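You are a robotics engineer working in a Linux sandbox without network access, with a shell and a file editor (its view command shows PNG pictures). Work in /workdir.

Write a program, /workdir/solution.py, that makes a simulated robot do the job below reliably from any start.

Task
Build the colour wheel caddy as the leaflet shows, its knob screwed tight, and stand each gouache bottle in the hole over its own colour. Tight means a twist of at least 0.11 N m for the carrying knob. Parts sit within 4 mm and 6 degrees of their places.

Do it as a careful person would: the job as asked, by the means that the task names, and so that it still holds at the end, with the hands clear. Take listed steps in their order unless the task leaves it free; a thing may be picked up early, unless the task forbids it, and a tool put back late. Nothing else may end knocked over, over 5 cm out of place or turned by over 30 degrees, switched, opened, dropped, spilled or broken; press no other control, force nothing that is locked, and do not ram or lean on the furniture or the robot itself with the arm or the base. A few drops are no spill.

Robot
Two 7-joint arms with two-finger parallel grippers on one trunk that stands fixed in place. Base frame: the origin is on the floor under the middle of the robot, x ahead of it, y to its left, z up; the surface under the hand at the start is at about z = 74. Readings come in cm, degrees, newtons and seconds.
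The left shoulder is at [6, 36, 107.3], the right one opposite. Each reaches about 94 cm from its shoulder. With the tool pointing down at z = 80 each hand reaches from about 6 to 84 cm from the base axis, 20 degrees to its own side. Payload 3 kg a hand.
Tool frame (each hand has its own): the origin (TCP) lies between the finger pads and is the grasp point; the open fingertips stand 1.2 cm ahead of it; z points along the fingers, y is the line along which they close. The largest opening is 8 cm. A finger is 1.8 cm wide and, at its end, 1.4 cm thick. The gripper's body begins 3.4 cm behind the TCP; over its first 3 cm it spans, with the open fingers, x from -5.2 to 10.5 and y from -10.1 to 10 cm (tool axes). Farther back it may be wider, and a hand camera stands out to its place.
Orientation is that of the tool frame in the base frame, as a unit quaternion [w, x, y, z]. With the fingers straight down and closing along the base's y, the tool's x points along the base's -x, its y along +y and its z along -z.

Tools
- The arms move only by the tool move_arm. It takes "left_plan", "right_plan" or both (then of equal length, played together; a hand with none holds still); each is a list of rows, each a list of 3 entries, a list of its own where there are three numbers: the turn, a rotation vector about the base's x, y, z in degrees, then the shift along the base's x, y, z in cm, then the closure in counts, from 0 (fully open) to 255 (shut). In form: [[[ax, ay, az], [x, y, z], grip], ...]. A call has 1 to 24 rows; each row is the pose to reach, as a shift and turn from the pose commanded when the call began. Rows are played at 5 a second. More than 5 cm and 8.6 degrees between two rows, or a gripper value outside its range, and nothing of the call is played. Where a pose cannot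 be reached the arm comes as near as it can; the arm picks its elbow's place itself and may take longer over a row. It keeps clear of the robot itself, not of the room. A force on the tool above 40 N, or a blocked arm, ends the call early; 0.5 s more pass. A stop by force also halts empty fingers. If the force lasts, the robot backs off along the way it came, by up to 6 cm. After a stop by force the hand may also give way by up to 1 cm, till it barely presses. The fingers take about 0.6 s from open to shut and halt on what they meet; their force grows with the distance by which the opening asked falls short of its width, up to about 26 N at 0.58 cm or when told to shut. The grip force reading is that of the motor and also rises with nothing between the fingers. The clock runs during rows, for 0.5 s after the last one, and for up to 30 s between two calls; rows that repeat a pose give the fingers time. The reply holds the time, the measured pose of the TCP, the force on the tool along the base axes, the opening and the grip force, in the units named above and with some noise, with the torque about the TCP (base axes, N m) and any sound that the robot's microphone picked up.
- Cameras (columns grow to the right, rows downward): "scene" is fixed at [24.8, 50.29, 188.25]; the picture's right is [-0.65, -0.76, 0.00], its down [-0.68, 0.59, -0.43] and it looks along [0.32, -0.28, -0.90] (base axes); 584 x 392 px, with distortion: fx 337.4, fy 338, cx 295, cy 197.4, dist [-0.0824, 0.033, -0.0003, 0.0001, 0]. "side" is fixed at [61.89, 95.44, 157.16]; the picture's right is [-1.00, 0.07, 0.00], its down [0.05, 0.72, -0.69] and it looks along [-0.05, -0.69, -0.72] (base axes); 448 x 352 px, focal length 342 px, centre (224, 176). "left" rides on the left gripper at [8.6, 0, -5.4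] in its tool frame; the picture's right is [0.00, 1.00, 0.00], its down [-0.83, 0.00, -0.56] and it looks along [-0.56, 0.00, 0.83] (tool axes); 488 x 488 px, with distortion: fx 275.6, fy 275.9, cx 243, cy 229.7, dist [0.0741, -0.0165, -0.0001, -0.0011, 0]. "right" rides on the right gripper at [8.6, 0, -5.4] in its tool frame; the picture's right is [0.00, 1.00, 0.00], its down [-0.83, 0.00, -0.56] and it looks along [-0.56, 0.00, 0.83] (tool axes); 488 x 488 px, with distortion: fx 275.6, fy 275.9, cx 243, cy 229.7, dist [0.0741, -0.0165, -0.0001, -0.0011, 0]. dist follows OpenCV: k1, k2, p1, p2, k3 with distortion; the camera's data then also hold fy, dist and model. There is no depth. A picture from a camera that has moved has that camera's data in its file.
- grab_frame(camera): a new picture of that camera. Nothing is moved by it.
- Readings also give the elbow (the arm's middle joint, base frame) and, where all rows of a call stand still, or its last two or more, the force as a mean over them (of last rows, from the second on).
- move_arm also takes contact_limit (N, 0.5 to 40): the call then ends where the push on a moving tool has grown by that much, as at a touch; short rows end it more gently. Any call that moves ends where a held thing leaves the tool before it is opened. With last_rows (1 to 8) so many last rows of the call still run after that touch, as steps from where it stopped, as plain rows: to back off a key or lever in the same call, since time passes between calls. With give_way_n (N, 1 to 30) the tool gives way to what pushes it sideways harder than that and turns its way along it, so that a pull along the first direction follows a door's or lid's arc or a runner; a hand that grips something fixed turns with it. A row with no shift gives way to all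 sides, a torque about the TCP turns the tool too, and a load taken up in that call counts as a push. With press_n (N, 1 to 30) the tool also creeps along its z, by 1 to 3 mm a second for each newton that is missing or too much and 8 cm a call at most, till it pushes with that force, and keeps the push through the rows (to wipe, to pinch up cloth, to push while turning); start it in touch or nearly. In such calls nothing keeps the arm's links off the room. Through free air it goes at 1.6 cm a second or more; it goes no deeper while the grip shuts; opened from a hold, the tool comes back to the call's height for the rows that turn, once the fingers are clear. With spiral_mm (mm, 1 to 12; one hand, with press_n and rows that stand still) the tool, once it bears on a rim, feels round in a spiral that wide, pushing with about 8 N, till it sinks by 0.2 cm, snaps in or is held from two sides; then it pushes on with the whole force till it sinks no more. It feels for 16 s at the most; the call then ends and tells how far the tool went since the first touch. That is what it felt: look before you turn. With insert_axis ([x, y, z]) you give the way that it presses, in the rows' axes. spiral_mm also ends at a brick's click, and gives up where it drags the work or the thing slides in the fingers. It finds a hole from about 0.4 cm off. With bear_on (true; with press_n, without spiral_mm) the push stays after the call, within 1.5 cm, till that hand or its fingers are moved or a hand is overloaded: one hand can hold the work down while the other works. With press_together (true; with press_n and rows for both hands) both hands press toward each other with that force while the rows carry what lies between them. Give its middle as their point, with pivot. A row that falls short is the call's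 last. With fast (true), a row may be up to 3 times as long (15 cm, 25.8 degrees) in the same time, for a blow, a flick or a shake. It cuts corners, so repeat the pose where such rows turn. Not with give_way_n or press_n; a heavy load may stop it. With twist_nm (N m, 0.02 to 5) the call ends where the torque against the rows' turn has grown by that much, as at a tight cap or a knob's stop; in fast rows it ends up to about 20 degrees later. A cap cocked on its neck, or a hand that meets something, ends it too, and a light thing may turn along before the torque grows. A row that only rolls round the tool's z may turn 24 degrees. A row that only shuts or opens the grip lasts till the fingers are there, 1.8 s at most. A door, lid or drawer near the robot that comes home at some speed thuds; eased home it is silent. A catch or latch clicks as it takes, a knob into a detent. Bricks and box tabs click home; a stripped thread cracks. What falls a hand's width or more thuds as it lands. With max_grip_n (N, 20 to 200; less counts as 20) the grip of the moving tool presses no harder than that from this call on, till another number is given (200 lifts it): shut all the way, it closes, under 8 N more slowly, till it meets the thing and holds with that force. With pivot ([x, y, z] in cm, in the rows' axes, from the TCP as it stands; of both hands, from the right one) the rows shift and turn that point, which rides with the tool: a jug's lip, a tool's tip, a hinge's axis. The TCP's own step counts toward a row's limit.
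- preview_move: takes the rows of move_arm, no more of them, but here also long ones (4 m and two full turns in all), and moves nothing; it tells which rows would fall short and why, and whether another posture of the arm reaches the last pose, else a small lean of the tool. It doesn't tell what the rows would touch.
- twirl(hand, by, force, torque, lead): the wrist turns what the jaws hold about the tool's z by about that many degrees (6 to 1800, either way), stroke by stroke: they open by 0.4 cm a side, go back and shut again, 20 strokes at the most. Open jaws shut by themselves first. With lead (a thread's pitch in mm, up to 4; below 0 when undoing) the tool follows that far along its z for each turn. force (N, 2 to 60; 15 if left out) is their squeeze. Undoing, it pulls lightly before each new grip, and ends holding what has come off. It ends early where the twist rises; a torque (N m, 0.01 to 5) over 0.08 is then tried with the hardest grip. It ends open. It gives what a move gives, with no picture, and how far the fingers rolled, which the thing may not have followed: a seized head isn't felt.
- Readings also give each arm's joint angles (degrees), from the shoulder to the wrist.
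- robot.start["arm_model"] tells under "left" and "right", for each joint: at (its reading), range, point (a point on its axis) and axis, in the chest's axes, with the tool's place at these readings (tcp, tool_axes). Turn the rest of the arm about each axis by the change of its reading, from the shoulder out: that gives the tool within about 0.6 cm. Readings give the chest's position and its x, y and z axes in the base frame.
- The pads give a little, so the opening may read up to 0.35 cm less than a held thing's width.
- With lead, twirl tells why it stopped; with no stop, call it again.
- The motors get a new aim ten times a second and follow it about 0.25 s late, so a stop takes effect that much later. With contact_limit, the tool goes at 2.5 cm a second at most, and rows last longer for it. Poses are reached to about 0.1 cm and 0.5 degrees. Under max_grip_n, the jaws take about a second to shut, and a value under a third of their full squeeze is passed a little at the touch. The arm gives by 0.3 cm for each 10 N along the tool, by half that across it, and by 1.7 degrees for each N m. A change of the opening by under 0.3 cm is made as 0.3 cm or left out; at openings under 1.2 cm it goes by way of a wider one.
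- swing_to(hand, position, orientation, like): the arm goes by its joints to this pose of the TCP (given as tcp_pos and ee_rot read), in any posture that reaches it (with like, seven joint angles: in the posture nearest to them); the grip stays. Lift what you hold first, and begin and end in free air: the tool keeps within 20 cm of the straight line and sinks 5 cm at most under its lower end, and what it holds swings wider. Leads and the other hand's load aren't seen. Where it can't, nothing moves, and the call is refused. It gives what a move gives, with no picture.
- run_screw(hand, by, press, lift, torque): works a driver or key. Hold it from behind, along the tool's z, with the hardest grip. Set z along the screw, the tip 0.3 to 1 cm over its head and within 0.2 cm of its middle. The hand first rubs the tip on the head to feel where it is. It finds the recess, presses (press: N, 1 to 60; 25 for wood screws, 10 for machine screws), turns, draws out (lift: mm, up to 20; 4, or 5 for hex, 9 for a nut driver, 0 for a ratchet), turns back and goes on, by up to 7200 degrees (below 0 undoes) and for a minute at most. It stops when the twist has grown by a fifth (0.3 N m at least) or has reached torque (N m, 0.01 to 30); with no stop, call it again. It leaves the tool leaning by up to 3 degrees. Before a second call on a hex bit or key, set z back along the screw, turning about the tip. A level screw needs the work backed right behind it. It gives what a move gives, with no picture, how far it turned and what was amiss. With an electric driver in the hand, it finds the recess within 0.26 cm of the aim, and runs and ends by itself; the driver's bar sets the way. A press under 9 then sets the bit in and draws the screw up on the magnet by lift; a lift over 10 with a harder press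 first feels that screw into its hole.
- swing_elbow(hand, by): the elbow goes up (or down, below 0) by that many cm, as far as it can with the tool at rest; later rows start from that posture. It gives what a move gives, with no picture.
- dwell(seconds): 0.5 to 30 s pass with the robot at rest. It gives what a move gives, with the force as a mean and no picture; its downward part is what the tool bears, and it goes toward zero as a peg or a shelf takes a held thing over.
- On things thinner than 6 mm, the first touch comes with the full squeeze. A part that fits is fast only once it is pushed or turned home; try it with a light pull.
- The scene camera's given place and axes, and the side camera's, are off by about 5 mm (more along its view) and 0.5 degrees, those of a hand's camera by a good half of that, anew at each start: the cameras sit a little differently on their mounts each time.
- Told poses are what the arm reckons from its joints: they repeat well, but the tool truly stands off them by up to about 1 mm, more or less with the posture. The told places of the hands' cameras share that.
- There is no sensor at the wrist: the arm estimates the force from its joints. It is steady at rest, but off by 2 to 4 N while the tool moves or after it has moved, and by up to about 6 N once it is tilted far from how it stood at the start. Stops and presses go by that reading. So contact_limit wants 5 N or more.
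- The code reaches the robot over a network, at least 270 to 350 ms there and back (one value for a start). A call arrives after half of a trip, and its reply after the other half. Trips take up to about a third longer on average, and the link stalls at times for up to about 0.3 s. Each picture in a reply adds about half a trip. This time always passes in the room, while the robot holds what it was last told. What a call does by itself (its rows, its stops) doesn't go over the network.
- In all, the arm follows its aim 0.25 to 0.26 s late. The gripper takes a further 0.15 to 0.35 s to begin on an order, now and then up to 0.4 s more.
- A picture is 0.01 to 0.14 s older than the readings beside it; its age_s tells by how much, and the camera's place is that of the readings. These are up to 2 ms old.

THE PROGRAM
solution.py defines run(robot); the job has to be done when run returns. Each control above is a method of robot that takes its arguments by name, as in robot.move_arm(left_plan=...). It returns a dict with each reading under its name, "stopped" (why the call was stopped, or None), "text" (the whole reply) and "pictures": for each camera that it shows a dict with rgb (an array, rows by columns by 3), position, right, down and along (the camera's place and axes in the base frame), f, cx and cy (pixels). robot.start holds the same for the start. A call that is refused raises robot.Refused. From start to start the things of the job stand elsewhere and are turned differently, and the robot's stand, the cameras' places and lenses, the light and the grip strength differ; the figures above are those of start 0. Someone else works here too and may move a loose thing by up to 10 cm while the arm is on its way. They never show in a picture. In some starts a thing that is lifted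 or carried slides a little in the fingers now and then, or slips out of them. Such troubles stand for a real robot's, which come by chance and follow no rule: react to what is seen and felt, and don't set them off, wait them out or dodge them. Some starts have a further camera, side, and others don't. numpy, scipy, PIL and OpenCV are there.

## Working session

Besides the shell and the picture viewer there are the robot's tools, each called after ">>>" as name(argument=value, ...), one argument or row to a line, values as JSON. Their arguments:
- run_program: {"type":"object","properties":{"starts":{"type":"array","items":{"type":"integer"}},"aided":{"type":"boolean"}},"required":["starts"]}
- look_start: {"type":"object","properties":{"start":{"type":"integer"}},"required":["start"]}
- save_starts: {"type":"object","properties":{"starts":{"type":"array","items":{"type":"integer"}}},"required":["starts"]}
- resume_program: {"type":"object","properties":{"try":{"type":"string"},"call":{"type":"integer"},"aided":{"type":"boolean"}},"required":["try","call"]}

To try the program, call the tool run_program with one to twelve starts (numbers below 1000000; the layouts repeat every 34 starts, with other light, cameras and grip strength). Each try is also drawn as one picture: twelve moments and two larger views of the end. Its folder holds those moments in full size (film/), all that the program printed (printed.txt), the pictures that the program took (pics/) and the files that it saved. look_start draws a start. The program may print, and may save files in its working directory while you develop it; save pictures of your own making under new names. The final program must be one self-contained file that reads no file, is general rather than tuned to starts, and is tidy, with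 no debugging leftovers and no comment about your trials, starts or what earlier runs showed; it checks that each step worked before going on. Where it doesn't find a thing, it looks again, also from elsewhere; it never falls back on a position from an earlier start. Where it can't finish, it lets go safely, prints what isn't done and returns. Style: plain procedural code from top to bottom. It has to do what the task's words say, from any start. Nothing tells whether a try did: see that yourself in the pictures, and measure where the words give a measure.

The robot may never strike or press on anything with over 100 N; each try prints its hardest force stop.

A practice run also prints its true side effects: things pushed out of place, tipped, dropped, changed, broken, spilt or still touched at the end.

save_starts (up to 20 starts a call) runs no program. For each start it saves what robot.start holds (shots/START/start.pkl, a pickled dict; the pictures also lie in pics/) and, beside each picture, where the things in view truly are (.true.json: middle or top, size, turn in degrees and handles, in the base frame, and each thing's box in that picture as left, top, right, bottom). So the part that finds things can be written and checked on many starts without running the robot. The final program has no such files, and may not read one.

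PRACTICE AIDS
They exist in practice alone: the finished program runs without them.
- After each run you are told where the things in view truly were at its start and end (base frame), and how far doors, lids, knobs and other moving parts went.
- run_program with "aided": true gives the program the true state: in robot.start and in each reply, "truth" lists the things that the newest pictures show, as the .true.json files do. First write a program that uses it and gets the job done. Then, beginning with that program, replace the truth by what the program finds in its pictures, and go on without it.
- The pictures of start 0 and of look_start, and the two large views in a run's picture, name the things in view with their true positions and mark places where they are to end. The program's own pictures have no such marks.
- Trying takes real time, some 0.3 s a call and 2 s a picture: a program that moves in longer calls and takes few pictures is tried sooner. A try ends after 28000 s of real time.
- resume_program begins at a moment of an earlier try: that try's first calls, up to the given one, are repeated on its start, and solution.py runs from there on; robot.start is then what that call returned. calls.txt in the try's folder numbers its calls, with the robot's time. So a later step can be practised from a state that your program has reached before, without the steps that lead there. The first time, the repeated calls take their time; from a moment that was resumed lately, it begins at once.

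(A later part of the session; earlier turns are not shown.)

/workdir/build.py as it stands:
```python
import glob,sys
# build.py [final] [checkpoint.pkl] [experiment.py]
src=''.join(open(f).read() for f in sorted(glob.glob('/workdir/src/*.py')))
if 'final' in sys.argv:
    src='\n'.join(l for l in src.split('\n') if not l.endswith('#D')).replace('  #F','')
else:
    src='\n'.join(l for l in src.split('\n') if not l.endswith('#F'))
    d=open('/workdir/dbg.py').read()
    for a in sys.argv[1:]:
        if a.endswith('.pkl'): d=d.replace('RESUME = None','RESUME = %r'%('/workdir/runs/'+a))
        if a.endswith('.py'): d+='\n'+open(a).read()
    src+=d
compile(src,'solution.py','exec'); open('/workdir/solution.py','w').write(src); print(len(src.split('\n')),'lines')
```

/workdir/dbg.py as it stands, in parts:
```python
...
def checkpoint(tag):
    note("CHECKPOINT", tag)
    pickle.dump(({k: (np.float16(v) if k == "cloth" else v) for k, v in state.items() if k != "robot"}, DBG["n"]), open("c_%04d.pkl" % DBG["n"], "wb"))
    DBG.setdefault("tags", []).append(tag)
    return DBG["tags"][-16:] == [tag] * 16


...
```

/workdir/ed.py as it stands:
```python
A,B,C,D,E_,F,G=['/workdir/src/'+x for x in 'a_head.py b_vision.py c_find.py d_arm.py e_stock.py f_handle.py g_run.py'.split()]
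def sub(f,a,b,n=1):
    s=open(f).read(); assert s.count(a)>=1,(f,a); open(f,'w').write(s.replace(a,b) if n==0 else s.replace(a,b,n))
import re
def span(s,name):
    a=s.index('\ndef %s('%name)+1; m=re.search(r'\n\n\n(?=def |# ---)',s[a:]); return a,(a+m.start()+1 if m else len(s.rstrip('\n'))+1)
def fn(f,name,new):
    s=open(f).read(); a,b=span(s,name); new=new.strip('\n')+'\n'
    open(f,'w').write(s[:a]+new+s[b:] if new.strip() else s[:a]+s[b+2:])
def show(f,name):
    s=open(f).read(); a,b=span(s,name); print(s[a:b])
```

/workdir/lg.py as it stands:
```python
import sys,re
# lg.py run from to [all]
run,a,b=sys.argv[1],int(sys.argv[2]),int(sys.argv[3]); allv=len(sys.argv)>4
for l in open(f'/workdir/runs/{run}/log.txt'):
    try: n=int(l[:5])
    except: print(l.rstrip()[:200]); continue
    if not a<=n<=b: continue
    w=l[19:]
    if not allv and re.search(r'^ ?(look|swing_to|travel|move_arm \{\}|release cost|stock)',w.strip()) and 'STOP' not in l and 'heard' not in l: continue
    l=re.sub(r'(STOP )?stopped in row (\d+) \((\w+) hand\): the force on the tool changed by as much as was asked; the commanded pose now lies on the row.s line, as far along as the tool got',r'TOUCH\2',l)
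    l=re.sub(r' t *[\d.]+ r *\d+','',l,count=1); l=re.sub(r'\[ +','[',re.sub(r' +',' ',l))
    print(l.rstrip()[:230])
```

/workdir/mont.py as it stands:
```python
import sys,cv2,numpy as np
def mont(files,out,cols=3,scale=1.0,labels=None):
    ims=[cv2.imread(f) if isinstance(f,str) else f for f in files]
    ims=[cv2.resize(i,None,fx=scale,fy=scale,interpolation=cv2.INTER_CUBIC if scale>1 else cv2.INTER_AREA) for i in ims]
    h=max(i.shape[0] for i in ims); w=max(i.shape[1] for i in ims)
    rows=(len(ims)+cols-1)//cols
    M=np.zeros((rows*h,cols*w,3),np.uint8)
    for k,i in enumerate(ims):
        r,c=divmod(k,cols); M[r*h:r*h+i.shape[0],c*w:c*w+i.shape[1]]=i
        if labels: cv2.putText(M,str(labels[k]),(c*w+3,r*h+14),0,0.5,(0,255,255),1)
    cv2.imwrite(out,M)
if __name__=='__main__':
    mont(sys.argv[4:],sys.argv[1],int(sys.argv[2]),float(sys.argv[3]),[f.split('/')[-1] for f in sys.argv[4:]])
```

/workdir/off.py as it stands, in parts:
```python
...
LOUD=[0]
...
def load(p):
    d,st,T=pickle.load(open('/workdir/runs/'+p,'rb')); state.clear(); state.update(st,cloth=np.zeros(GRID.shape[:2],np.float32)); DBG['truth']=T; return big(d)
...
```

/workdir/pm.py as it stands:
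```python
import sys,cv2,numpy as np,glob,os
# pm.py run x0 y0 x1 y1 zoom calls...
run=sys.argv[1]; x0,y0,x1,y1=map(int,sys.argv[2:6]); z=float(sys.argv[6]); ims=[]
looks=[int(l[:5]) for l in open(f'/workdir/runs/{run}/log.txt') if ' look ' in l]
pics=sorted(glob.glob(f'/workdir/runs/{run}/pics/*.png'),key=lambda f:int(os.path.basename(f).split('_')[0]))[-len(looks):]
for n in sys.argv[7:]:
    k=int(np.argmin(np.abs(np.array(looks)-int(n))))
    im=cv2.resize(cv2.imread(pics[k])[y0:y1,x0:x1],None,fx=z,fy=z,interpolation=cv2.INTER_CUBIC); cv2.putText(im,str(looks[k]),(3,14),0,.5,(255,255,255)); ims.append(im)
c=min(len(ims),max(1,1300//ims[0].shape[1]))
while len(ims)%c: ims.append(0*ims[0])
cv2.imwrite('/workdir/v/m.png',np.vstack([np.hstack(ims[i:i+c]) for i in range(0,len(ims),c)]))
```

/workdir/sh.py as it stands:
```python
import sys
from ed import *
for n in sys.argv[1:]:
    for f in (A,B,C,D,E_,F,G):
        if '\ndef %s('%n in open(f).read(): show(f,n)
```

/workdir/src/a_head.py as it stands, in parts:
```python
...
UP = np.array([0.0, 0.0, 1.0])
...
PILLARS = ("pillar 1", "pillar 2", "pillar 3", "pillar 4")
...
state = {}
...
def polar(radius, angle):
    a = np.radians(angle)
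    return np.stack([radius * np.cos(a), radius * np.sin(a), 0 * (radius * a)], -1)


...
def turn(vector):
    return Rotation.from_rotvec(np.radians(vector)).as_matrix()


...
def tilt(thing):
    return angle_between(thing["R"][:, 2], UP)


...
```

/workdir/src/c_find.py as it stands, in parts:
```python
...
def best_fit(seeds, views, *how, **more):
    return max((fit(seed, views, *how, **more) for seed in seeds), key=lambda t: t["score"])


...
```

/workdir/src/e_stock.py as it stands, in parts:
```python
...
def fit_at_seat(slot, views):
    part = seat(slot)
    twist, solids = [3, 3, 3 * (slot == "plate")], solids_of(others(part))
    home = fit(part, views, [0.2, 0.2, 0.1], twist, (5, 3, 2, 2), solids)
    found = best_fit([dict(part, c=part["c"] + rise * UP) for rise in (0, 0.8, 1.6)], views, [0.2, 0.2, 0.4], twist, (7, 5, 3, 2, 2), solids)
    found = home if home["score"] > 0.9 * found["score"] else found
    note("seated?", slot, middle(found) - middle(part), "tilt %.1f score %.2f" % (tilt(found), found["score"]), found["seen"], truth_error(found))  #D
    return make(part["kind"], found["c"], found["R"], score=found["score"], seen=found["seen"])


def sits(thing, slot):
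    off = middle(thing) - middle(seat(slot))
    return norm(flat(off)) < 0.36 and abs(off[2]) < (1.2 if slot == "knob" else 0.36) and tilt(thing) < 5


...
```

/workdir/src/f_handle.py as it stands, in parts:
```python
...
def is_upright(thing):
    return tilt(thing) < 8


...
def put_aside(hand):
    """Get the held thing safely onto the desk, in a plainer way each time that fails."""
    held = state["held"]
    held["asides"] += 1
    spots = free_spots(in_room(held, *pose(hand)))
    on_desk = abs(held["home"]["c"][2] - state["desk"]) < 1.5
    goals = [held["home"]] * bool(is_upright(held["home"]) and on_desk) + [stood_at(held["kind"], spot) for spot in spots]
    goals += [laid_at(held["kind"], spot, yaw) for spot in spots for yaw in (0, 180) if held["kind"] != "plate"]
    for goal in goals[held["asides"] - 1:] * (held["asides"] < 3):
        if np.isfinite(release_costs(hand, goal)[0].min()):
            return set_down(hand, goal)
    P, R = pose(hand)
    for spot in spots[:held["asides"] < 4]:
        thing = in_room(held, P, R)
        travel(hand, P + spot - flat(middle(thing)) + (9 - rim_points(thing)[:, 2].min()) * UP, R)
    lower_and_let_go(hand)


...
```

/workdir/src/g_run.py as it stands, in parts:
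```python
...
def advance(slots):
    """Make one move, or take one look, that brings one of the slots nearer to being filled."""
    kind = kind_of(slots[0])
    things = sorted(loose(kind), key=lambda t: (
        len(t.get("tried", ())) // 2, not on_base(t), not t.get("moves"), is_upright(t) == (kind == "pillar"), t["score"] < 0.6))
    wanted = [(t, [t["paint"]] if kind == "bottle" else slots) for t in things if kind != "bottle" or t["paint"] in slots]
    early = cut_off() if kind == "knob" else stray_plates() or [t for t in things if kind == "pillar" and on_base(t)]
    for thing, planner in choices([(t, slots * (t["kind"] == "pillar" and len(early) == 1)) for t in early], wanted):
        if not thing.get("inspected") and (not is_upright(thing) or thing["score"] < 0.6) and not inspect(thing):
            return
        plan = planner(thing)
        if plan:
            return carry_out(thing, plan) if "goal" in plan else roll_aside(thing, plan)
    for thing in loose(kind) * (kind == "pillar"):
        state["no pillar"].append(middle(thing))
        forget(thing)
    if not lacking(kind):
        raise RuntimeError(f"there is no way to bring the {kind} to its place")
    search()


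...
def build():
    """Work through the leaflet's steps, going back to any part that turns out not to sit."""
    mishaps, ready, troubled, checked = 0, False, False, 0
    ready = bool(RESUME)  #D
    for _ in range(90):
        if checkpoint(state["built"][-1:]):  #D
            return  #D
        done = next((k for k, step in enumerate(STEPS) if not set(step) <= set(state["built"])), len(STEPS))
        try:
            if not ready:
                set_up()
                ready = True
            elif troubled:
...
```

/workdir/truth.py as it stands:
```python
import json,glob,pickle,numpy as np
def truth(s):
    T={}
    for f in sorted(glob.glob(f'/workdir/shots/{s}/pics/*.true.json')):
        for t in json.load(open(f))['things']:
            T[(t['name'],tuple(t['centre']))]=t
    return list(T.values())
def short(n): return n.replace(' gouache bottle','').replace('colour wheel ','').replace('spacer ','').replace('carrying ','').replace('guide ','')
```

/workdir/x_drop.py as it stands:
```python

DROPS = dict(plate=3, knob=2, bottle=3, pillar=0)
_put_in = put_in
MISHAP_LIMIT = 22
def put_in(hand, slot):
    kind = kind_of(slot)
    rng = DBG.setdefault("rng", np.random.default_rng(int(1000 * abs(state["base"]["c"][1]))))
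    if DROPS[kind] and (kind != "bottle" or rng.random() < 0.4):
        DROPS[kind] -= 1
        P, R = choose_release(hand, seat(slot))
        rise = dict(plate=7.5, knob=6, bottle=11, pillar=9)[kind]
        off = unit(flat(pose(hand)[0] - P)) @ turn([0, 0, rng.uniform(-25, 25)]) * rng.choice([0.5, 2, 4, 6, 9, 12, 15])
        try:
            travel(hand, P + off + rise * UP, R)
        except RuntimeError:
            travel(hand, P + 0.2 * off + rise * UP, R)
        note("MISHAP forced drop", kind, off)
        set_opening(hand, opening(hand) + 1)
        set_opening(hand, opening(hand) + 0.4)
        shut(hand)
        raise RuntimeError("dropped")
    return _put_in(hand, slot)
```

```bash
cd /workdir && for s in 137 138 149 150 154; do echo == $s; python3 lg.py 035_start$s 200 2000 | grep -E "PLAN|MISHAP|NOT SEAT|pillar scores" | grep -v "dropped at\|slipped out" | sed -E 's/ \(\(.*cost/ cost/' | cut -c1-130 | tail -14; done
```

```text
== 137
 211 PLAN plate None [82.45 28.56 75.16] tilt 0 left cost 0.9 plate [72.49 4.92 81.3 ] 0.0
 225 MISHAP forced drop plate [2.91 8.52 0. ]
 249 PLAN plate None [74.85 14.12 78.39] tilt 21 left cost 6.0 None [44. -2. 74.48] 0.0
 281 NOT SEATED pillar 4
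 308 pillar scores [(([70., 6.]), 97, (0.47)), (([70., 7.]), 0, (0.44)), (([73., 4.]), 0, (0.43)), (([69., 2.]), 0, (0.42)), (([73
 340 pillar scores [(([71., 6.]), 91, (0.47)), (([68., 2.]), 0, (0.44)), (([69., 6.]), 0, (0.42)), (([73., 6.]), 0, (0.42)), (([77
 346 pillar scores [(([64., 39.]), 96, (0.42)), (([65., 24.]), 0, (0.41)), (([67., 29.]), 0, (0.36)), (([65., 19.]), 0, (0.34)), (
 353 pillar scores [(([64., 31.]), 0, (0.34)), (([64., 26.]), 0, (0.29)), (([65., 36.]), 0, (0.22)), (([62., 35.]), 0, (0.18)), ((
 390 pillar scores [(([75., 7.]), 0, (0.88)), (([70., 2.]), 0, (0.7)), (([69., 7.]), 0, (0.47)), (([74., 2.]), 0, (0.45)), (([68.,
 396 pillar scores [(([62., 37.]), 94, (0.45)), (([64., 40.]), 88, (0.38)), (([66., 30.]), 0, (0.31)), (([63., 23.]), 0, (0.28)), 
 403 pillar scores [(([64., 31.]), 0, (0.33)), (([65., 37.]), 0, (0.3)), (([64., 25.]), 0, (0.27)), (([62., 24.]), 0, (0.21)), (([
 430 pillar scores [(([75., 2.]), 0, (0.83)), (([69., -2.]), 88, (0.47)), (([70., 5.]), 91, (0.46)), (([73., 6.]), 0, (0.42)), (([
 436 pillar scores [(([85., -3.]), 0, (0.37)), (([66., 39.]), 95, (0.35)), (([65., 19.]), 0, (0.28)), (([71., -13.]), 0, (0.24)), 
 442 pillar scores [(([82., -26.]), 0, (0.37)), (([90., -7.]), 95, (0.37)), (([86., -3.]), 0, (0.26)), (([89., -4.]), 0, (0.19)), 
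== 138
 456 pillar scores [(([88., -28.]), 89, (0.35)), (([84., -19.]), 92, (0.31)), (([92., -27.]), 93, (0.3)), (([75., -27.]), 0, (0.21
 494 pillar scores [(([65., -49.]), 87, (0.47)), (([92., -27.]), 90, (0.47)), (([63., 6.]), 94, (0.45)), (([84., -3.]), 90, (0.4))
 504 pillar scores [(([72., -33.]), 88, (0.4)), (([77., -33.]), 0, (0.39)), (([66., -51.]), 83, (0.38)), (([70., -35.]), 0, (0.34)
 552 pillar scores [(([64., 6.]), 0, (0.45)), (([84., -3.]), 90, (0.43)), (([61., 3.]), 0, (0.42)), (([92., -27.]), 96, (0.4)), ((
 558 pillar scores [(([54., 32.]), 0, (0.48)), (([55., 27.]), 0, (0.46)), (([55., 35.]), 0, (0.45)), (([80., -16.]), 0, (0.39)), (
 565 pillar scores [(([81., 33.]), 91, (0.53)), (([52., 36.]), 0, (0.34)), (([40., 23.]), 0, (0.3)), (([52., 28.]), 0, (0.3)), (([
 573 pillar scores [(([57., 30.]), 0, (0.32)), (([49., 27.]), 93, (0.31)), (([82., 18.]), 91, (0.26)), (([98., 39.]), 0, (0.22)), 
 608 pillar scores [(([92., -27.]), 90, (0.46)), (([52., 37.]), 0, (0.41)), (([65., 2.]), 0, (0.41)), (([68., -52.]), 91, (0.4)), 
 615 pillar scores [(([87., -28.]), 89, (0.41)), (([92., -27.]), 92, (0.3)), (([84., -19.]), 94, (0.29)), (([81., -26.]), 0, (0.2)
 622 pillar scores [(([87., -28.]), 90, (0.32)), (([84., -19.]), 89, (0.31)), (([83., -14.]), 0, (0.3)), (([88., -7.]), 87, (0.28)
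 660 pillar scores [(([83., -29.]), 0, (0.61)), (([64., 7.]), 89, (0.45)), (([83., -2.]), 91, (0.44)), (([92., -27.]), 88, (0.44))
 666 pillar scores [(([83., 3.]), 0, (0.52)), (([55., 31.]), 0, (0.5)), (([54., 25.]), 0, (0.47)), (([80., 6.]), 92, (0.46)), (([8
 673 pillar scores [(([83., 7.]), 87, (0.33)), (([83., -4.]), 91, (0.28)), (([81., 6.]), 89, (0.27)), (([84., 1.]), 0, (0.26)), ((
 718 pillar scores [(([56., -35.]), 90, (0.69)), (([63., 6.]), 0, (0.48)), (([92., -27.]), 95, (0.46)), (([61., 2.]), 0, (0.44)), 
== 149
 408 pillar scores [(([53., 28.]), 93, (0.45)), (([48., 6.]), 0, (0.36)), (([53., 13.]), 0, (0.34)), (([55., 16.]), 0, (0.26)), ((
 415 pillar scores [(([48., 10.]), 91, (0.37)), (([40., 20.]), 0, (0.31)), (([48., 14.]), 93, (0.29)), (([53., 25.]), 0, (0.26)), 
 452 pillar scores [(([60., -5.]), 0, (0.53)), (([60., -8.]), 0, (0.44)), (([82., -27.]), 88, (0.43)), (([86., -31.]), 90, (0.39))
 458 pillar scores [(([76., -22.]), 0, (0.36)), (([48., 6.]), 88, (0.36)), (([74., -21.]), 0, (0.2)), (([61., -23.]), 0, (0.17)), 
 504 pillar scores [(([61., -5.]), 0, (0.51)), (([59., -9.]), 0, (0.44)), (([86., -41.]), 89, (0.43)), (([82., -27.]), 89, (0.4)),
 510 pillar scores [(([75., -22.]), 0, (0.37)), (([48., 13.]), 90, (0.18)), (([61., -23.]), 0, (0.14)), (([48., 5.]), 89, (0.13)),
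 516 pillar scores [(([63., -17.]), 87, (0.36)), (([67., -17.]), 92, (0.32)), (([82., -27.]), 90, (0.29)), (([67., -39.]), 0, (0.2
 522 pillar scores [(([78., -24.]), 90, (0.38)), (([78., -19.]), 0, (0.32)), (([81., -30.]), 0, (0.21)), (([62., -18.]), 89, (0.2)
 528 pillar scores [(([86., -32.]), 91, (0.39)), (([67., -17.]), 88, (0.37)), (([82., -27.]), 91, (0.31)), (([82., -10.]), 0, (0.2
 536 pillar scores [(([67., -17.]), 93, (0.42)), (([82., -27.]), 92, (0.29)), (([76., -44.]), 0, (0.2)), (([66., -22.]), 0, (0.19)
 542 pillar scores [(([78., -25.]), 90, (0.33)), (([56., 8.]), 0, (0.32)), (([82., -26.]), 89, (0.3)), (([75., -22.]), 0, (0.23)),
 578 pillar scores [(([60., -3.]), 0, (0.43)), (([82., -26.]), 88, (0.42)), (([63., -3.]), 0, (0.41)), (([54., 21.]), 0, (0.38)), 
 586 pillar scores [(([76., -44.]), 0, (0.38)), (([87., -33.]), 90, (0.33)), (([66., -18.]), 88, (0.31)), (([81., -22.]), 0, (0.19
 592 pillar scores [(([82., -27.]), 91, (0.39)), (([80., -28.]), 0, (0.25)), (([84., -41.]), 89, (0.23)), (([79., -27.]), 88, (0.2
== 150
 203 PLAN plate None [79.81 21.91 74.25] tilt 0 left cost 1.8 plate [71.2 -6.8 80.29] 0.0
 219 MISHAP forced drop plate [6.74 13.4 0. ]
 243 PLAN plate None [78.04 6.73 75.68] tilt 9 left cost 6.0 None [44. 2. 73.74] 0.0
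 276 PLAN plate None [44.1 1.91 73.65] tilt 0 left cost 1.4 plate [71.21 -6.83 80.18] 0.0
 290 MISHAP forced drop plate [-0.5 -0.05 0. ]
 315 PLAN plate None [70.75 -6.72 83. ] tilt 45 left cost 6.5 None [44. 2. 73.74] 0.0
 347 PLAN plate None [44.02 1.9 73.68] tilt 0 left cost 1.3 plate [71.21 -6.83 80.19] 0.0
 361 MISHAP forced drop plate [-1.86 0.73 0. ]
 385 PLAN plate None [64.52 -5.68 78.33] tilt 28 left cost 6.2 None [44. 2. 73.74] 0.0
 417 NOT SEATED pillar 2
 442 pillar scores [(([69., -5.]), 0, (0.55)), (([68., -62.]), 0, (0.47)), (([89., -36.]), 90, (0.39)), (([72., -9.]), 0, (0.39)),
 448 PLAN pillar None [69.54 -5.03 77.82] tilt 0 left cost 3.2 pillar 2 [68.96 -4.45 74.99] 0.0
 549 MISHAP the pillar does not go in at call 549
== 154
 582 pillar scores [(([74., 7.]), 0, (0.75)), (([66., 7.]), 93, (0.5)), (([90., -38.]), 87, (0.46)), (([65., -48.]), 90, (0.43)), 
 588 PLAN pillar None [66.13 6.43 77.46] tilt 111 left cost 4.0 pillar 3 [75.52 10.99 76.14] 0.0
 625 PLAN plate None [69.76 34.23 75.42] tilt 0 left cost 1.2 plate [72.54 9.73 81.27] 0.0
 630 MISHAP the plate is not where it was at call 630
 646 PLAN plate None [75.94 31.99 75.43] tilt 0 left cost 1.2 plate [72.54 9.72 81.27] 0.0
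 660 MISHAP forced drop plate [4.9 14.18 0. ]
 684 PLAN plate None [77.59 23.92 76.73] tilt 9 left cost 6.1 None [42. 0. 74.84] 0.0
 717 PLAN plate None [41.97 -0.07 74.84] tilt 0 left cost 1.1 plate [72.54 9.72 81.24] 0.0
 731 MISHAP forced drop plate [-9.37 -7.49 0. ]
 755 PLAN plate None [63.26 2.61 78.43] tilt 21 left cost 6.1 None [42. 0. 74.84] 0.0
 787 PLAN plate None [41.99 -0.01 74.86] tilt 0 left cost 1.1 plate [72.53 9.71 81.26] 0.0
 801 MISHAP forced drop plate [-3.9 -0.89 0. ]
 825 PLAN plate None [66.23 7.26 79.3 ] tilt 27 left cost 6.2 None [42. 0. 74.84] 0.0
 857 NOT SEATED pillar 1
```

```bash
cd /workdir && python3 sh.py best_fit && cat > e.py <<'E'
from ed import *
sub(E_,'''    found = best_fit([dict(part, c=part["c"] + rise * UP) for rise in (0, 0.8, 1.6)], views, [0.2, 0.2, 0.4], twist, (7, 5, 3, 2, 2), solids)
''','''    seeds = [dict(part, c=part["c"] + rise * UP) for rise in (0, 0.8, 1.6)]
    if home["score"] < 0.6 and part["kind"] in ("pillar", "knob"):
        seeds += [dict(part, R=turn(polar(lean, way))) for lean in (10, 22) for way in range(0, 360, 45)]
    found = best_fit(seeds, views, [0.2, 0.2, 0.4], twist, (7, 5, 3, 2, 2), solids)
''')
E
python3 e.py; cat > t59.py <<'E'
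from off import *
LOUD[0]=1
for p in sorted(glob.glob(sys.argv[1])):
    V=load(p[5:]); print(p,len(V))
    for s in state['built']:
        if s in PILLARS and 'plate' not in state['built']:
            LOUD[0]=0; f=fit_at_seat(s,V); LOUD[0]=1
            if not(f['score']>.4 and sits(f,s)): fit_at_seat(s,V)
E
python3 t59.py 'runs/03[345]*/d_unseated*' | cut -c1-150
```

```text
def best_fit(seeds, views, *how, **more):
    return max((fit(seed, views, *how, **more) for seed in seeds), key=lambda t: t["score"])

runs/034_start137/d_unseated_0234.pkl 3
seated? pillar 4 [-0.27 -0.27  0.1 ] tilt 9.7 score 0.70 55 TRUE[spacer e[ 0.01 -0.05 -0.02] tilt 9.7/10]
seated? pillar 3 [ 0.95 -0.61 -0.31] tilt 22.0 score 0.58 20 TRUE[spacer e[ 0.93 -0.18 -0.43] tilt 22.0/10]
runs/034_start138/d_unseated_0268.pkl 7
seated? pillar 4 [ 0.03 -0.09 -0.  ] tilt 1.6 score 0.39 362 TRUE[spacer e[-1.68  1.16  1.35] tilt 1.6/90]
runs/034_start141/d_unseated_0240.pkl 3
seated? pillar 1 [-0.56  0.03 -0.14] tilt 10.4 score 0.36 140 TRUE[spacer e[-2.67 -0.39  1.11] tilt 10.4/90]
runs/034_start142/d_unseated_0244.pkl 3
seated? pillar 1 [ 0.51  0.07 -0.1 ] tilt 9.7 score 0.28 149 TRUE[spacer e[ 0.58  0.02 -0.02] tilt 9.7/0]
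runs/034_start143/d_unseated_0279.pkl 3
seated? pillar 2 [-0.78 -0.74 -0.28] tilt 23.7 score 0.30 158 TRUE[spacer e[-0.77 -0.7  -0.2 ] tilt 23.7/1]
runs/034_start145/d_unseated_0299.pkl 3
seated? pillar 1 [-0.77  0.69 -0.41] tilt 21.3 score 0.44 143 TRUE[spacer e[-0.06  0.93  0.98] tilt 21.3/90]
runs/034_start149/d_unseated_0246.pkl 3
seated? pillar 1 [ 0.79 -0.58 -0.21] tilt 21.0 score 0.35 155 TRUE[spacer e[ 0.72 -0.09 -0.42] tilt 21.0/11]
runs/034_start149/d_unseated_0431.pkl 3
seated? pillar 1 [ 0.25 -0.34 -0.17] tilt 9.5 score 0.41 32 TRUE[spacer e[ 0.19  0.1  -0.4 ] tilt 9.5/11]
runs/034_start153/d_unseated_0280.pkl 3
seated? pillar 4 [ 0.04 -0.03 -0.  ] tilt 0.9 score 0.32 155 TRUE[spacer e[-0.17 -0.16 -0.03] tilt 0.9/0]
runs/035_start137/d_unseated_0281.pkl 3
seated? pillar 4 [-0.41 -0.43  0.12] tilt 13.0 score 0.80 175 TRUE[spacer e[-0.01 -0.    0.  ] tilt 13.0/14]
runs/035_start138/d_unseated_0414.pkl 3
seated? pillar 4 [ 0.56 -0.56  0.14] tilt 20.0 score 0.75 176 TRUE[spacer e[-0.07 -0.18  0.03] tilt 20.0/20]
runs/035_start141/d_unseated_0285.pkl 3
seated? pillar 1 [-0.85 -0.78 -0.26] tilt 22.7 score 0.33 129 TRUE[spacer e[-1.33  1.08  1.05] tilt 22.7/90]
runs/035_start141/d_unseated_0649.pkl 2
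seated? pillar 1 [-0.06 -0.07  0.  ] tilt 0.7 score 0.28 104 TRUE[spacer e[-0.21  0.14  1.26] tilt 0.7/90]
runs/035_start143/d_unseated_0278.pkl 3
seated? pillar 2 [ 0.37  0.45 -0.02] tilt 6.8 score 0.54 160 TRUE[spacer e[-0.22 -0.21 -0.09] tilt 6.8/3]
runs/035_start143/d_unseated_0353.pkl 7
seated? pillar 1 [ 0.79  0.68 -0.34] tilt 21.0 score 0.33 345 TRUE[spacer e[-2.46  1.86  0.89] tilt 21.0/90]
runs/035_start143/d_unseated_0598.pkl 7
seated? pillar 3 [-0.1  -0.58 -0.23] tilt 9.2 score 0.33 345 TRUE[spacer e[-0.43  4.23  1.01] tilt 9.2/90]
runs/035_start143/d_unseated_0800.pkl 2
seated? pillar 4 [-0.24  0.24  0.04] tilt 10.9 score 0.42 110 TRUE[spacer e[-0.24  0.16 -1.91] tilt 10.9/1]
runs/035_start143/d_unseated_0852.pkl 2
seated? pillar 4 [-0.68 -0.11 -0.19] tilt 9.8 score 0.43 102 TRUE[spacer e[-0.76 -0.18 -2.09] tilt 9.8/179]
runs/035_start145/d_unseated_0361.pkl 3
seated? pillar 3 [ 0.18 -0.6   0.02] tilt 7.9 score 0.63 163 TRUE[spacer e[-0.12  0.12 -0.03] tilt 7.9/3]
runs/035_start145/d_unseated_0442.pkl 7
seated? pillar 4 [ 0.54  0.39 -0.46] tilt 9.5 score 0.40 341 TRUE[spacer e[-0.09 -3.31  0.72] tilt 9.5/90]
runs/035_start149/d_unseated_0366.pkl 3
seated? pillar 2 [ 0.43 -0.27  0.09] tilt 11.6 score 0.82 167 TRUE[spacer e[-0.01 -0.05 -0.02] tilt 11.6/12]
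runs/035_start150/d_unseated_0417.pkl 3
seated? pillar 2 [ 0.32 -0.33  0.03] tilt 10.2 score 0.78 156 TRUE[spacer e[-0.02  0.02 -0.09] tilt 10.2/11]
runs/035_start154/d_unseated_0255.pkl 3
seated? pillar 2 [ 0.96 -0.14 -0.3 ] tilt 21.8 score 0.31 150 TRUE[spacer e[7.28 0.13 1.09] tilt 21.8/112]
runs/035_start154/d_unseated_0857.pkl 3
seated? pillar 1 [0.52 0.09 0.02] tilt 10.2 score 0.38 158 TRUE[spacer e[-0.19 -0.15 -0.11] tilt 10.2/160]
runs/035_start158/d_unseated_0414.pkl 3
seated? pillar 4 [ 0.62 -0.75 -0.15] tilt 20.9 score 0.35 166 TRUE[spacer e[-2.76 -0.81  1.04] tilt 20.9/90]
```

```bash
cd /workdir && for s in 143 141; do echo == $s; python3 lg.py 035_start$s 200 2000 | grep -E "PLAN|MISHAP|NOT SEAT" | grep -v "dropped at\|slipped out" | sed -E 's/ \(\(.*cost/ cost/' | cut -c1-130 | tail -24; done
```

```text
== 143
 319 PLAN pillar None [62.24 12.63 78.64] tilt 0 left cost 1.5 pillar 2 [61.71 12.03 75.87] 0.0
 353 NOT SEATED pillar 4
 353 NOT SEATED pillar 3
 353 NOT SEATED pillar 1
 359 PLAN pillar None [68.33 12.85 77.4 ] tilt 90 right cost 11.7 None [38. -20. 73.85] 0.0
 385 PLAN pillar None [61.02 14.04 78.66] tilt 0 left cost 1.5 pillar 2 [60.5 13.24 75.88] 0.0
 426 PLAN pillar None [61.3 9.59 77.41] tilt 90 right cost 7.2 pillar 4 [64.59 10.6 75.89] 0.0
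 457 PLAN pillar None [38. -20. 76.61] tilt 0 right cost 1.3 pillar 3 [60.01 9.71 75.87] 0.0
 461 MISHAP the pillar is not where it was at call 461
 490 PLAN pillar None [37.56 -20.84 74.59] tilt 90 right cost 7.3 pillar 3 [60.02 9.69 75.84] 0.0
 564 PLAN pillar None [59.6 15.26 78.67] tilt 0 left cost 1.5 pillar 2 [59.14 14.3 75.85] 0.0
 598 NOT SEATED pillar 4
 598 NOT SEATED pillar 3
 604 PLAN pillar None [58.67 6.04 77.41] tilt 90 left cost 9.6 None [38. 24. 73.85] 0.0
 638 PLAN pillar None [64.41 12.68 77.41] tilt 90 left cost 9.8 None [42. 18. 73.85] 0.0
 671 PLAN pillar None [58. 16.43 78.51] tilt 0 left cost 1.5 pillar 2 [57.52 15.55 75.88] 0.0
 704 PLAN pillar None [56.11 17.23 78.67] tilt 0 left cost 1.8 pillar 4 [61.25 12.79 75.89] 0.0
 737 PLAN pillar None [54.36 17.93 78.81] tilt 0 left cost 1.8 pillar 2 [53.76 17.14 75.89] 0.0
 771 PLAN pillar None [38.05 23.93 76.71] tilt 0 left cost 1.4 pillar 4 [57.45 13.33 76.23] 0.0
 800 NOT SEATED pillar 4
 800 MISHAP the pillar does not sit in its place at call 800
 823 PLAN pillar None [41.97 17.88 76.67] tilt 0 left cost 1.2 pillar 4 [57.99 13.85 76.27] 0.0
 852 NOT SEATED pillar 4
 852 MISHAP the pillar does not sit in its place at call 852
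== 141
 493 PLAN pillar None [37.97 -20.06 77.45] tilt 0 left cost 1.1 pillar 2 [64.36 16.14 76.72] 0.0
 536 PLAN pillar None [48.39 -27.6 75.14] tilt 96 right cost 8.3 pillar 4 [69.37 11.63 76.7 ] 0.0
 541 MISHAP the pillar is not where it was at call 541
 565 PLAN pillar None [49.85 -19.48 75.4 ] tilt 90 right cost 8.5 pillar 4 [69.35 11.6 76.71] 0.0
 594 PLAN bottle teal [70.8 -8.83 80.29] tilt 0 right cost 4.0 None [46. -14. 74.65] 0.0
 619 PLAN pillar None [71.24 -6.22 76. ] tilt 90 left cost 9.7 pillar 1 [69.08 16.3 76.65] 0.0
 649 NOT SEATED pillar 1
 649 MISHAP the pillar does not sit in its place at call 649
 670 PLAN pillar None [69.38 16.2 78.26] tilt 90 left cost 6.5 pillar 1 [69.14 16.32 76.72] 0.0
 706 PLAN plate None [37.98 7.92 75.29] tilt 0 left cost 0.9 plate [66.85 13.82 82.07] 0.0
 720 MISHAP forced drop plate [-8.34 -3.38 0. ]
 744 PLAN plate None [57.66 11.91 79.26] tilt 26 left cost 6.3 None [38. 14. 75.25] 0.0
 776 PLAN plate None [37.93 13.96 75.33] tilt 0 left cost 1.0 plate [66.87 13.84 82.11] 0.0
 790 MISHAP forced drop plate [-4. -0.16 0. ]
 814 PLAN plate None [59.95 14.45 80.22] tilt 29 left cost 6.2 None [38. 14. 75.25] 0.0
 846 PLAN plate None [38.06 14.04 75.3 ] tilt 0 left cost 1.0 plate [66.86 13.85 82.06] 0.0
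 886 PLAN knob None [65.75 -18.18 76.91] tilt 77 left cost 6.3 None [42. 18. 74.65] 0.0
 921 PLAN knob None [42.12 18.05 78.18] tilt 0 left cost 0.2 knob [66.87 13.78 83.68] 0.0
 934 MISHAP forced drop knob [-14.96 -1.07 0. ]
 958 PLAN knob None [43.39 12.38 77.94] tilt 180 left cost 9.9 None [49.11 2. 77.98] 106.0
 991 PLAN knob None [46.4 1.71 76.7 ] tilt 101 left cost 11.5 None [42. 10. 74.65] 0.0
 994 MISHAP the knob is not where it was at call 994
1009 PLAN knob None [46.38 1.81 76.31] tilt 82 left cost 8.2 None [42. 10. 74.65] 0.0
1022 MISHAP the left hand was stopped in row 2 (left hand): the held thing left the tool; the commanded pose is now the measured o
```

```bash
cd /workdir && python3 lg.py 035_start143 276 354 all | grep -v "swing\|look\|travel\|stock\|follow bottle\|follow knob" | cut -c1-190 | head -48
```

```text
 278 base [-0.01 0.01 -0.02] 0.01 score 0.95 711 TRUE[colour e[-0.01 0.01 0.02] tilt 0.0/0]
 278 seated? pillar 4 [0.03 -0.01 -0.02] tilt 0.3 score 0.84 154 TRUE[spacer e[-0.01 -0.03 0.01] tilt 0.3/0]
 278 seated? pillar 3 [-0.03 -0.03 -0.01] tilt 0.0 score 0.80 156 TRUE[spacer e[-0.07 -0. 0.02] tilt 0.0/0]
 278 seated? pillar 1 [0.02 0.04 -0.02] tilt 0.5 score 0.83 152 TRUE[spacer e[-0.07 0.02 0.01] tilt 0.5/0]
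 278 seated? pillar 2 [0.27 -0.01 0.18] tilt 2.0 score 0.36 179 TRUE[spacer e[-0.31 -0.68 0.1 ] tilt 2.0/3]
 278 NOT SEATED pillar 2
 278 CHECKPOINT ['pillar 1']
 319 follow plate None [38. 1.92 74.51] moved [-0.01 -0.04 -0.04] tilt 0.1 score 0.95 TRUE[guide e[-0. 0.02 -0. ] tilt 0.1/0]
 319 seated? pillar 2 [0.42 0.46 0.15] tilt 6.2 score 0.46 491 TRUE[spacer e[-0.17 -0.2 0.07] tilt 6.2/3]
 319 pillar scores [(([62., 13.]), 0, (0.71)), (([91., -26.]), 94, (0.48)), (([62., 9.]), 0, (0.44)), (([67., -50.]), 87, (0.43)), (([51., 37.]), 0, (0.41)), (([52., 32.]), 0, (0.41)), (([67
 319 CHECKPOINT ['pillar 1']
 319 PLAN pillar None [62.24 12.63 78.64] tilt 0 left ((4.5, -30, 0, 1.8), (315)) cost 1.5 pillar 2 [61.71 12.03 75.87] 0.0
 322 follow pillar None [62.21 12.78 78.67] moved [-0.03 0.16 0.03] tilt 0.0 score 0.44 TRUE[spacer e[-0.09 0.08 -0.03] tilt 0.0/3]
 323 move_arm {} l [62.17, 12.78, 83.66] F [0.4, 1.4, -1.3] w 3.3
 324 follow pillar None [62.22 12.72 78.71] moved [0.01 -0.07 0.03] tilt 0.0 score 0.47 TRUE[spacer e[-0.08 0.02 0.01] tilt 0.0/3]
 325 move_arm {'contact_limit': 9} l [62.24, 12.79, 80.37] F [-1.0, 0.9, 0.2] w 3.3
 326 at grip [0. 0. -0.] 0.48 TRUE[spacer e[-0.08 0.02 0. ] tilt 0.0/3] tcp err [0.02 0.07 -0.01]
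 327 move_arm {} l [62.28, 12.73, 80.32] F [-0.9, 0.98, 0.75] w 1.46 {'heard': 'thud'}
 329 move_arm {} l [62.18, 12.7, 80.57] F [-0.8, 1.4, 0.0] w 0.0 STOP stopped in row 1 (left hand): the held thing left the tool; the commanded pose is now the measured one
 329 MISHAP the pillar has slipped out of the fingers at call 329
 329 CHECKPOINT ['pillar 1']
 330 move_arm {} l [62.16, 12.68, 80.56] F [0.72, -0.35, -0.27] w 7.98
 331 move_arm {} l [62.19, 12.75, 89.15] F [-0.5, 1.3, -0.7] w 7.98
 339 pillar scores []
 345 base [0.13 0.38 0.03] 0.56 score 0.19 753 TRUE[colour e[1.12 -1.01 0.05] tilt 0.0/0]
 353 base [-0. 0. -0.01] 0.00 score 0.92 1769 TRUE[colour e[-0.06 0.04 0.02] tilt 0.0/0]
 353 base [-0. 0. 0.] 0.00 score 0.92 1769 TRUE[colour e[-0.06 0.04 0.02] tilt 0.0/0]
 353 seated? pillar 4 [-0.01 -0.14 1.5 ] tilt 0.3 score 0.30 420 TRUE[spacer e[3.17 -0.7 2.73] tilt 0.3/90]
 353 NOT SEATED pillar 4
 353 seated? pillar 3 [0.09 -0.08 -0.01] tilt 0.5 score 0.27 361 TRUE[spacer e[-1.37 -1.48 1.23] tilt 0.5/90]
 353 NOT SEATED pillar 3
 353 seated? pillar 1 [0.17 0.04 0. ] tilt 2.2 score 0.27 354 TRUE[spacer e[-3.09 1.22 1.24] tilt 2.2/90]
 353 NOT SEATED pillar 1
 353 follow plate None [37.91 1.92 74.53] moved [-0.09 0.01 0.02] tilt 0.1 score 0.92 TRUE[guide e[-0.09 0.02 0.02] tilt 0.1/0]
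 353 seated? pillar 1 [0.16 0.06 0.01] tilt 1.9 score 0.27 557 TRUE[spacer e[-3.09 1.24 1.24] tilt 1.9/90]
 353 seated? pillar 2 [-0.21 -0.05 -0.02] tilt 1.6 score 0.32 563 TRUE[spacer e[-0.81 -0.91 -0.08] tilt 1.6/3]
 353 seated? pillar 3 [0.07 -0.05 -0.01] tilt 0.3 score 0.29 562 TRUE[spacer e[-1.4 -1.45 1.22] tilt 0.3/90]
 353 seated? pillar 4 [-0.26 -0.08 0.26] tilt 2.3 score 0.29 638 TRUE[spacer e[2.92 -0.65 1.49] tilt 2.3/90]
 353 pillar scores [(([68., 13.]), 90, (0.8)), (([61., 14.]), 0, (0.71)), (([84., 17.]), 91, (0.65)), (([98., 38.]), 90, (0.57)), (([63., 10.]), 91, (0.52)), (([82., 4.]), 87, (0.48)), (([53
 353 CHECKPOINT []
```

```bash
cd /workdir && python3 pm.py 035_start143 120 100 380 360 2 322 324 326 328
```

```text
(no output)
```

View /workdir/v/m.png

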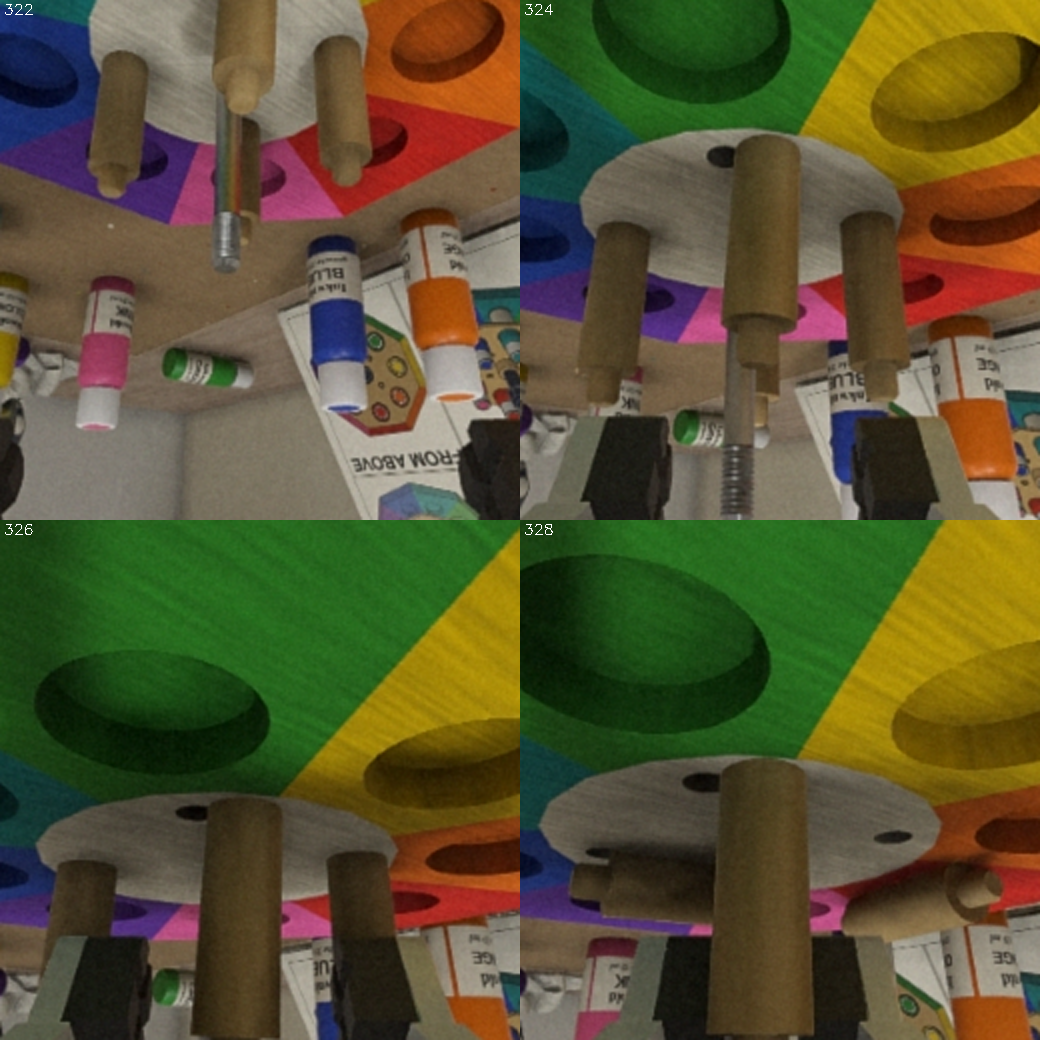

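```bash
cd /workdir && cat > e.py <<'E'
from ed import *
sub(E_,'''for lean in (10, 22) for way in range(0, 360, 45)]''','''for lean in (8, 15, 22) for way in range(0, 360, 480 // lean)]''')
sub(F,'''    return tilt(thing) < 8
''','''    return tilt(thing) < 28
''')
sub(F,'''bool(is_upright(held["home"]) and on_desk)''','''bool(tilt(held["home"]) < 5 and on_desk)''')
sub(G,'''(not is_upright(thing) or thing["score"] < 0.6) and not inspect''','''(tilt(thing) > 8 or thing["score"] < 0.6) and not inspect''')
sub(G,'for _ in range(90):','for _ in range(140):')
E
python3 e.py; sed -i 's/DBG\["tags"\]\[-16:\] == \[tag\] \* 16/DBG["tags"][-DBG.get("patience", 18):] == [tag] * DBG.get("patience", 18)/' dbg.py; echo 'DBG["patience"] = 30' >> x_drop.py; tail -3 x_drop.py; python3 t59.py 'runs/035*/d_unseated*' | grep seated. | grep -v pkl | awk '{ if ($0 ~ /score 0.[4-9]/) print }' | cut -c1-130;  python3 lg.py 035_start141 1005 1024 all | grep -v "swing\|look\|travel\|stock\|follow bottle" | cut -c1-170 | tail -12
```

```text
        raise RuntimeError("dropped")
    return _put_in(hand, slot)
DBG["patience"] = 30
seated? pillar 4 [-0.41 -0.43  0.13] tilt 13.6 score 0.80 175 TRUE[spacer e[-0.01 -0.01  0.01] tilt 13.6/14]
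seated? pillar 4 [ 0.56 -0.57  0.14] tilt 20.0 score 0.75 176 TRUE[spacer e[-0.07 -0.18  0.04] tilt 20.0/20]
seated? pillar 2 [0.36 0.46 0.  ] tilt 6.2 score 0.55 161 TRUE[spacer e[-0.22 -0.2  -0.07] tilt 6.2/3]
seated? pillar 4 [-0.34  0.37  0.14] tilt 15.7 score 0.48 117 TRUE[spacer e[-0.35  0.29 -1.82] tilt 15.7/1]
seated? pillar 4 [-0.8   0.   -0.16] tilt 13.9 score 0.40 103 TRUE[spacer e[-0.88 -0.06 -2.07] tilt 13.9/179]
seated? pillar 3 [ 0.19 -0.62  0.03] tilt 6.9 score 0.67 160 TRUE[spacer e[-0.12  0.1  -0.02] tilt 6.9/3]
seated? pillar 4 [-0.34  0.94 -0.55] tilt 21.9 score 0.40 342 TRUE[spacer e[-0.97 -2.75  0.63] tilt 21.9/90]
seated? pillar 2 [ 0.43 -0.27  0.1 ] tilt 12.2 score 0.82 169 TRUE[spacer e[-0.01 -0.05 -0.01] tilt 12.2/12]
seated? pillar 2 [ 0.32 -0.33  0.01] tilt 9.8 score 0.77 156 TRUE[spacer e[-0.02  0.02 -0.11] tilt 9.8/11]
seated? pillar 1 [0.76 0.27 0.21] tilt 20.0 score 0.76 169 TRUE[spacer e[0.05 0.02 0.09] tilt 20.0/160]
1017 move_arm {} l [44.67, 1.8, 77.13] F [-0.35, 1.41, 1.51] w 3.44
1019 move_arm {} l [44.67, 1.83, 79.18] F [-0.8, 0.3, 1.3] w 3.44
1020 move_arm {} l [44.6, 1.85, 83.17] F [-0.3, 1.6, 0.9] w 3.44
1021 hold knob same 0.78 TRUE[carrying e[0.01 0.03 0.06] tilt 80.0/81]
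1021 release cost 1.75
1022 move_arm {} l [44.62, 1.82, 90.59] F [-0.7, 1.0, 2.4] w 2.44 STOP stopped in row 2 (left hand): the held thing left the tool; the commanded pose is now the measured 
1022 MISHAP the left hand was stopped in row 2 (left hand): the held thing left the tool; the commanded pose is now the measured one at call 1022
1022 CHECKPOINT ['plate']
1022 release cost 2.69
1023 MISHAP the knob has slipped out of the fingers at call 1023
1023 CHECKPOINT ['plate']
1024 move_arm {} l [42.21, 0.58, 93.18] F [3.7, 1.16, -2.17] w 8.01
```

```bash
cd /workdir && python3 build.py x_drop.py
```

```text
2325 lines
```

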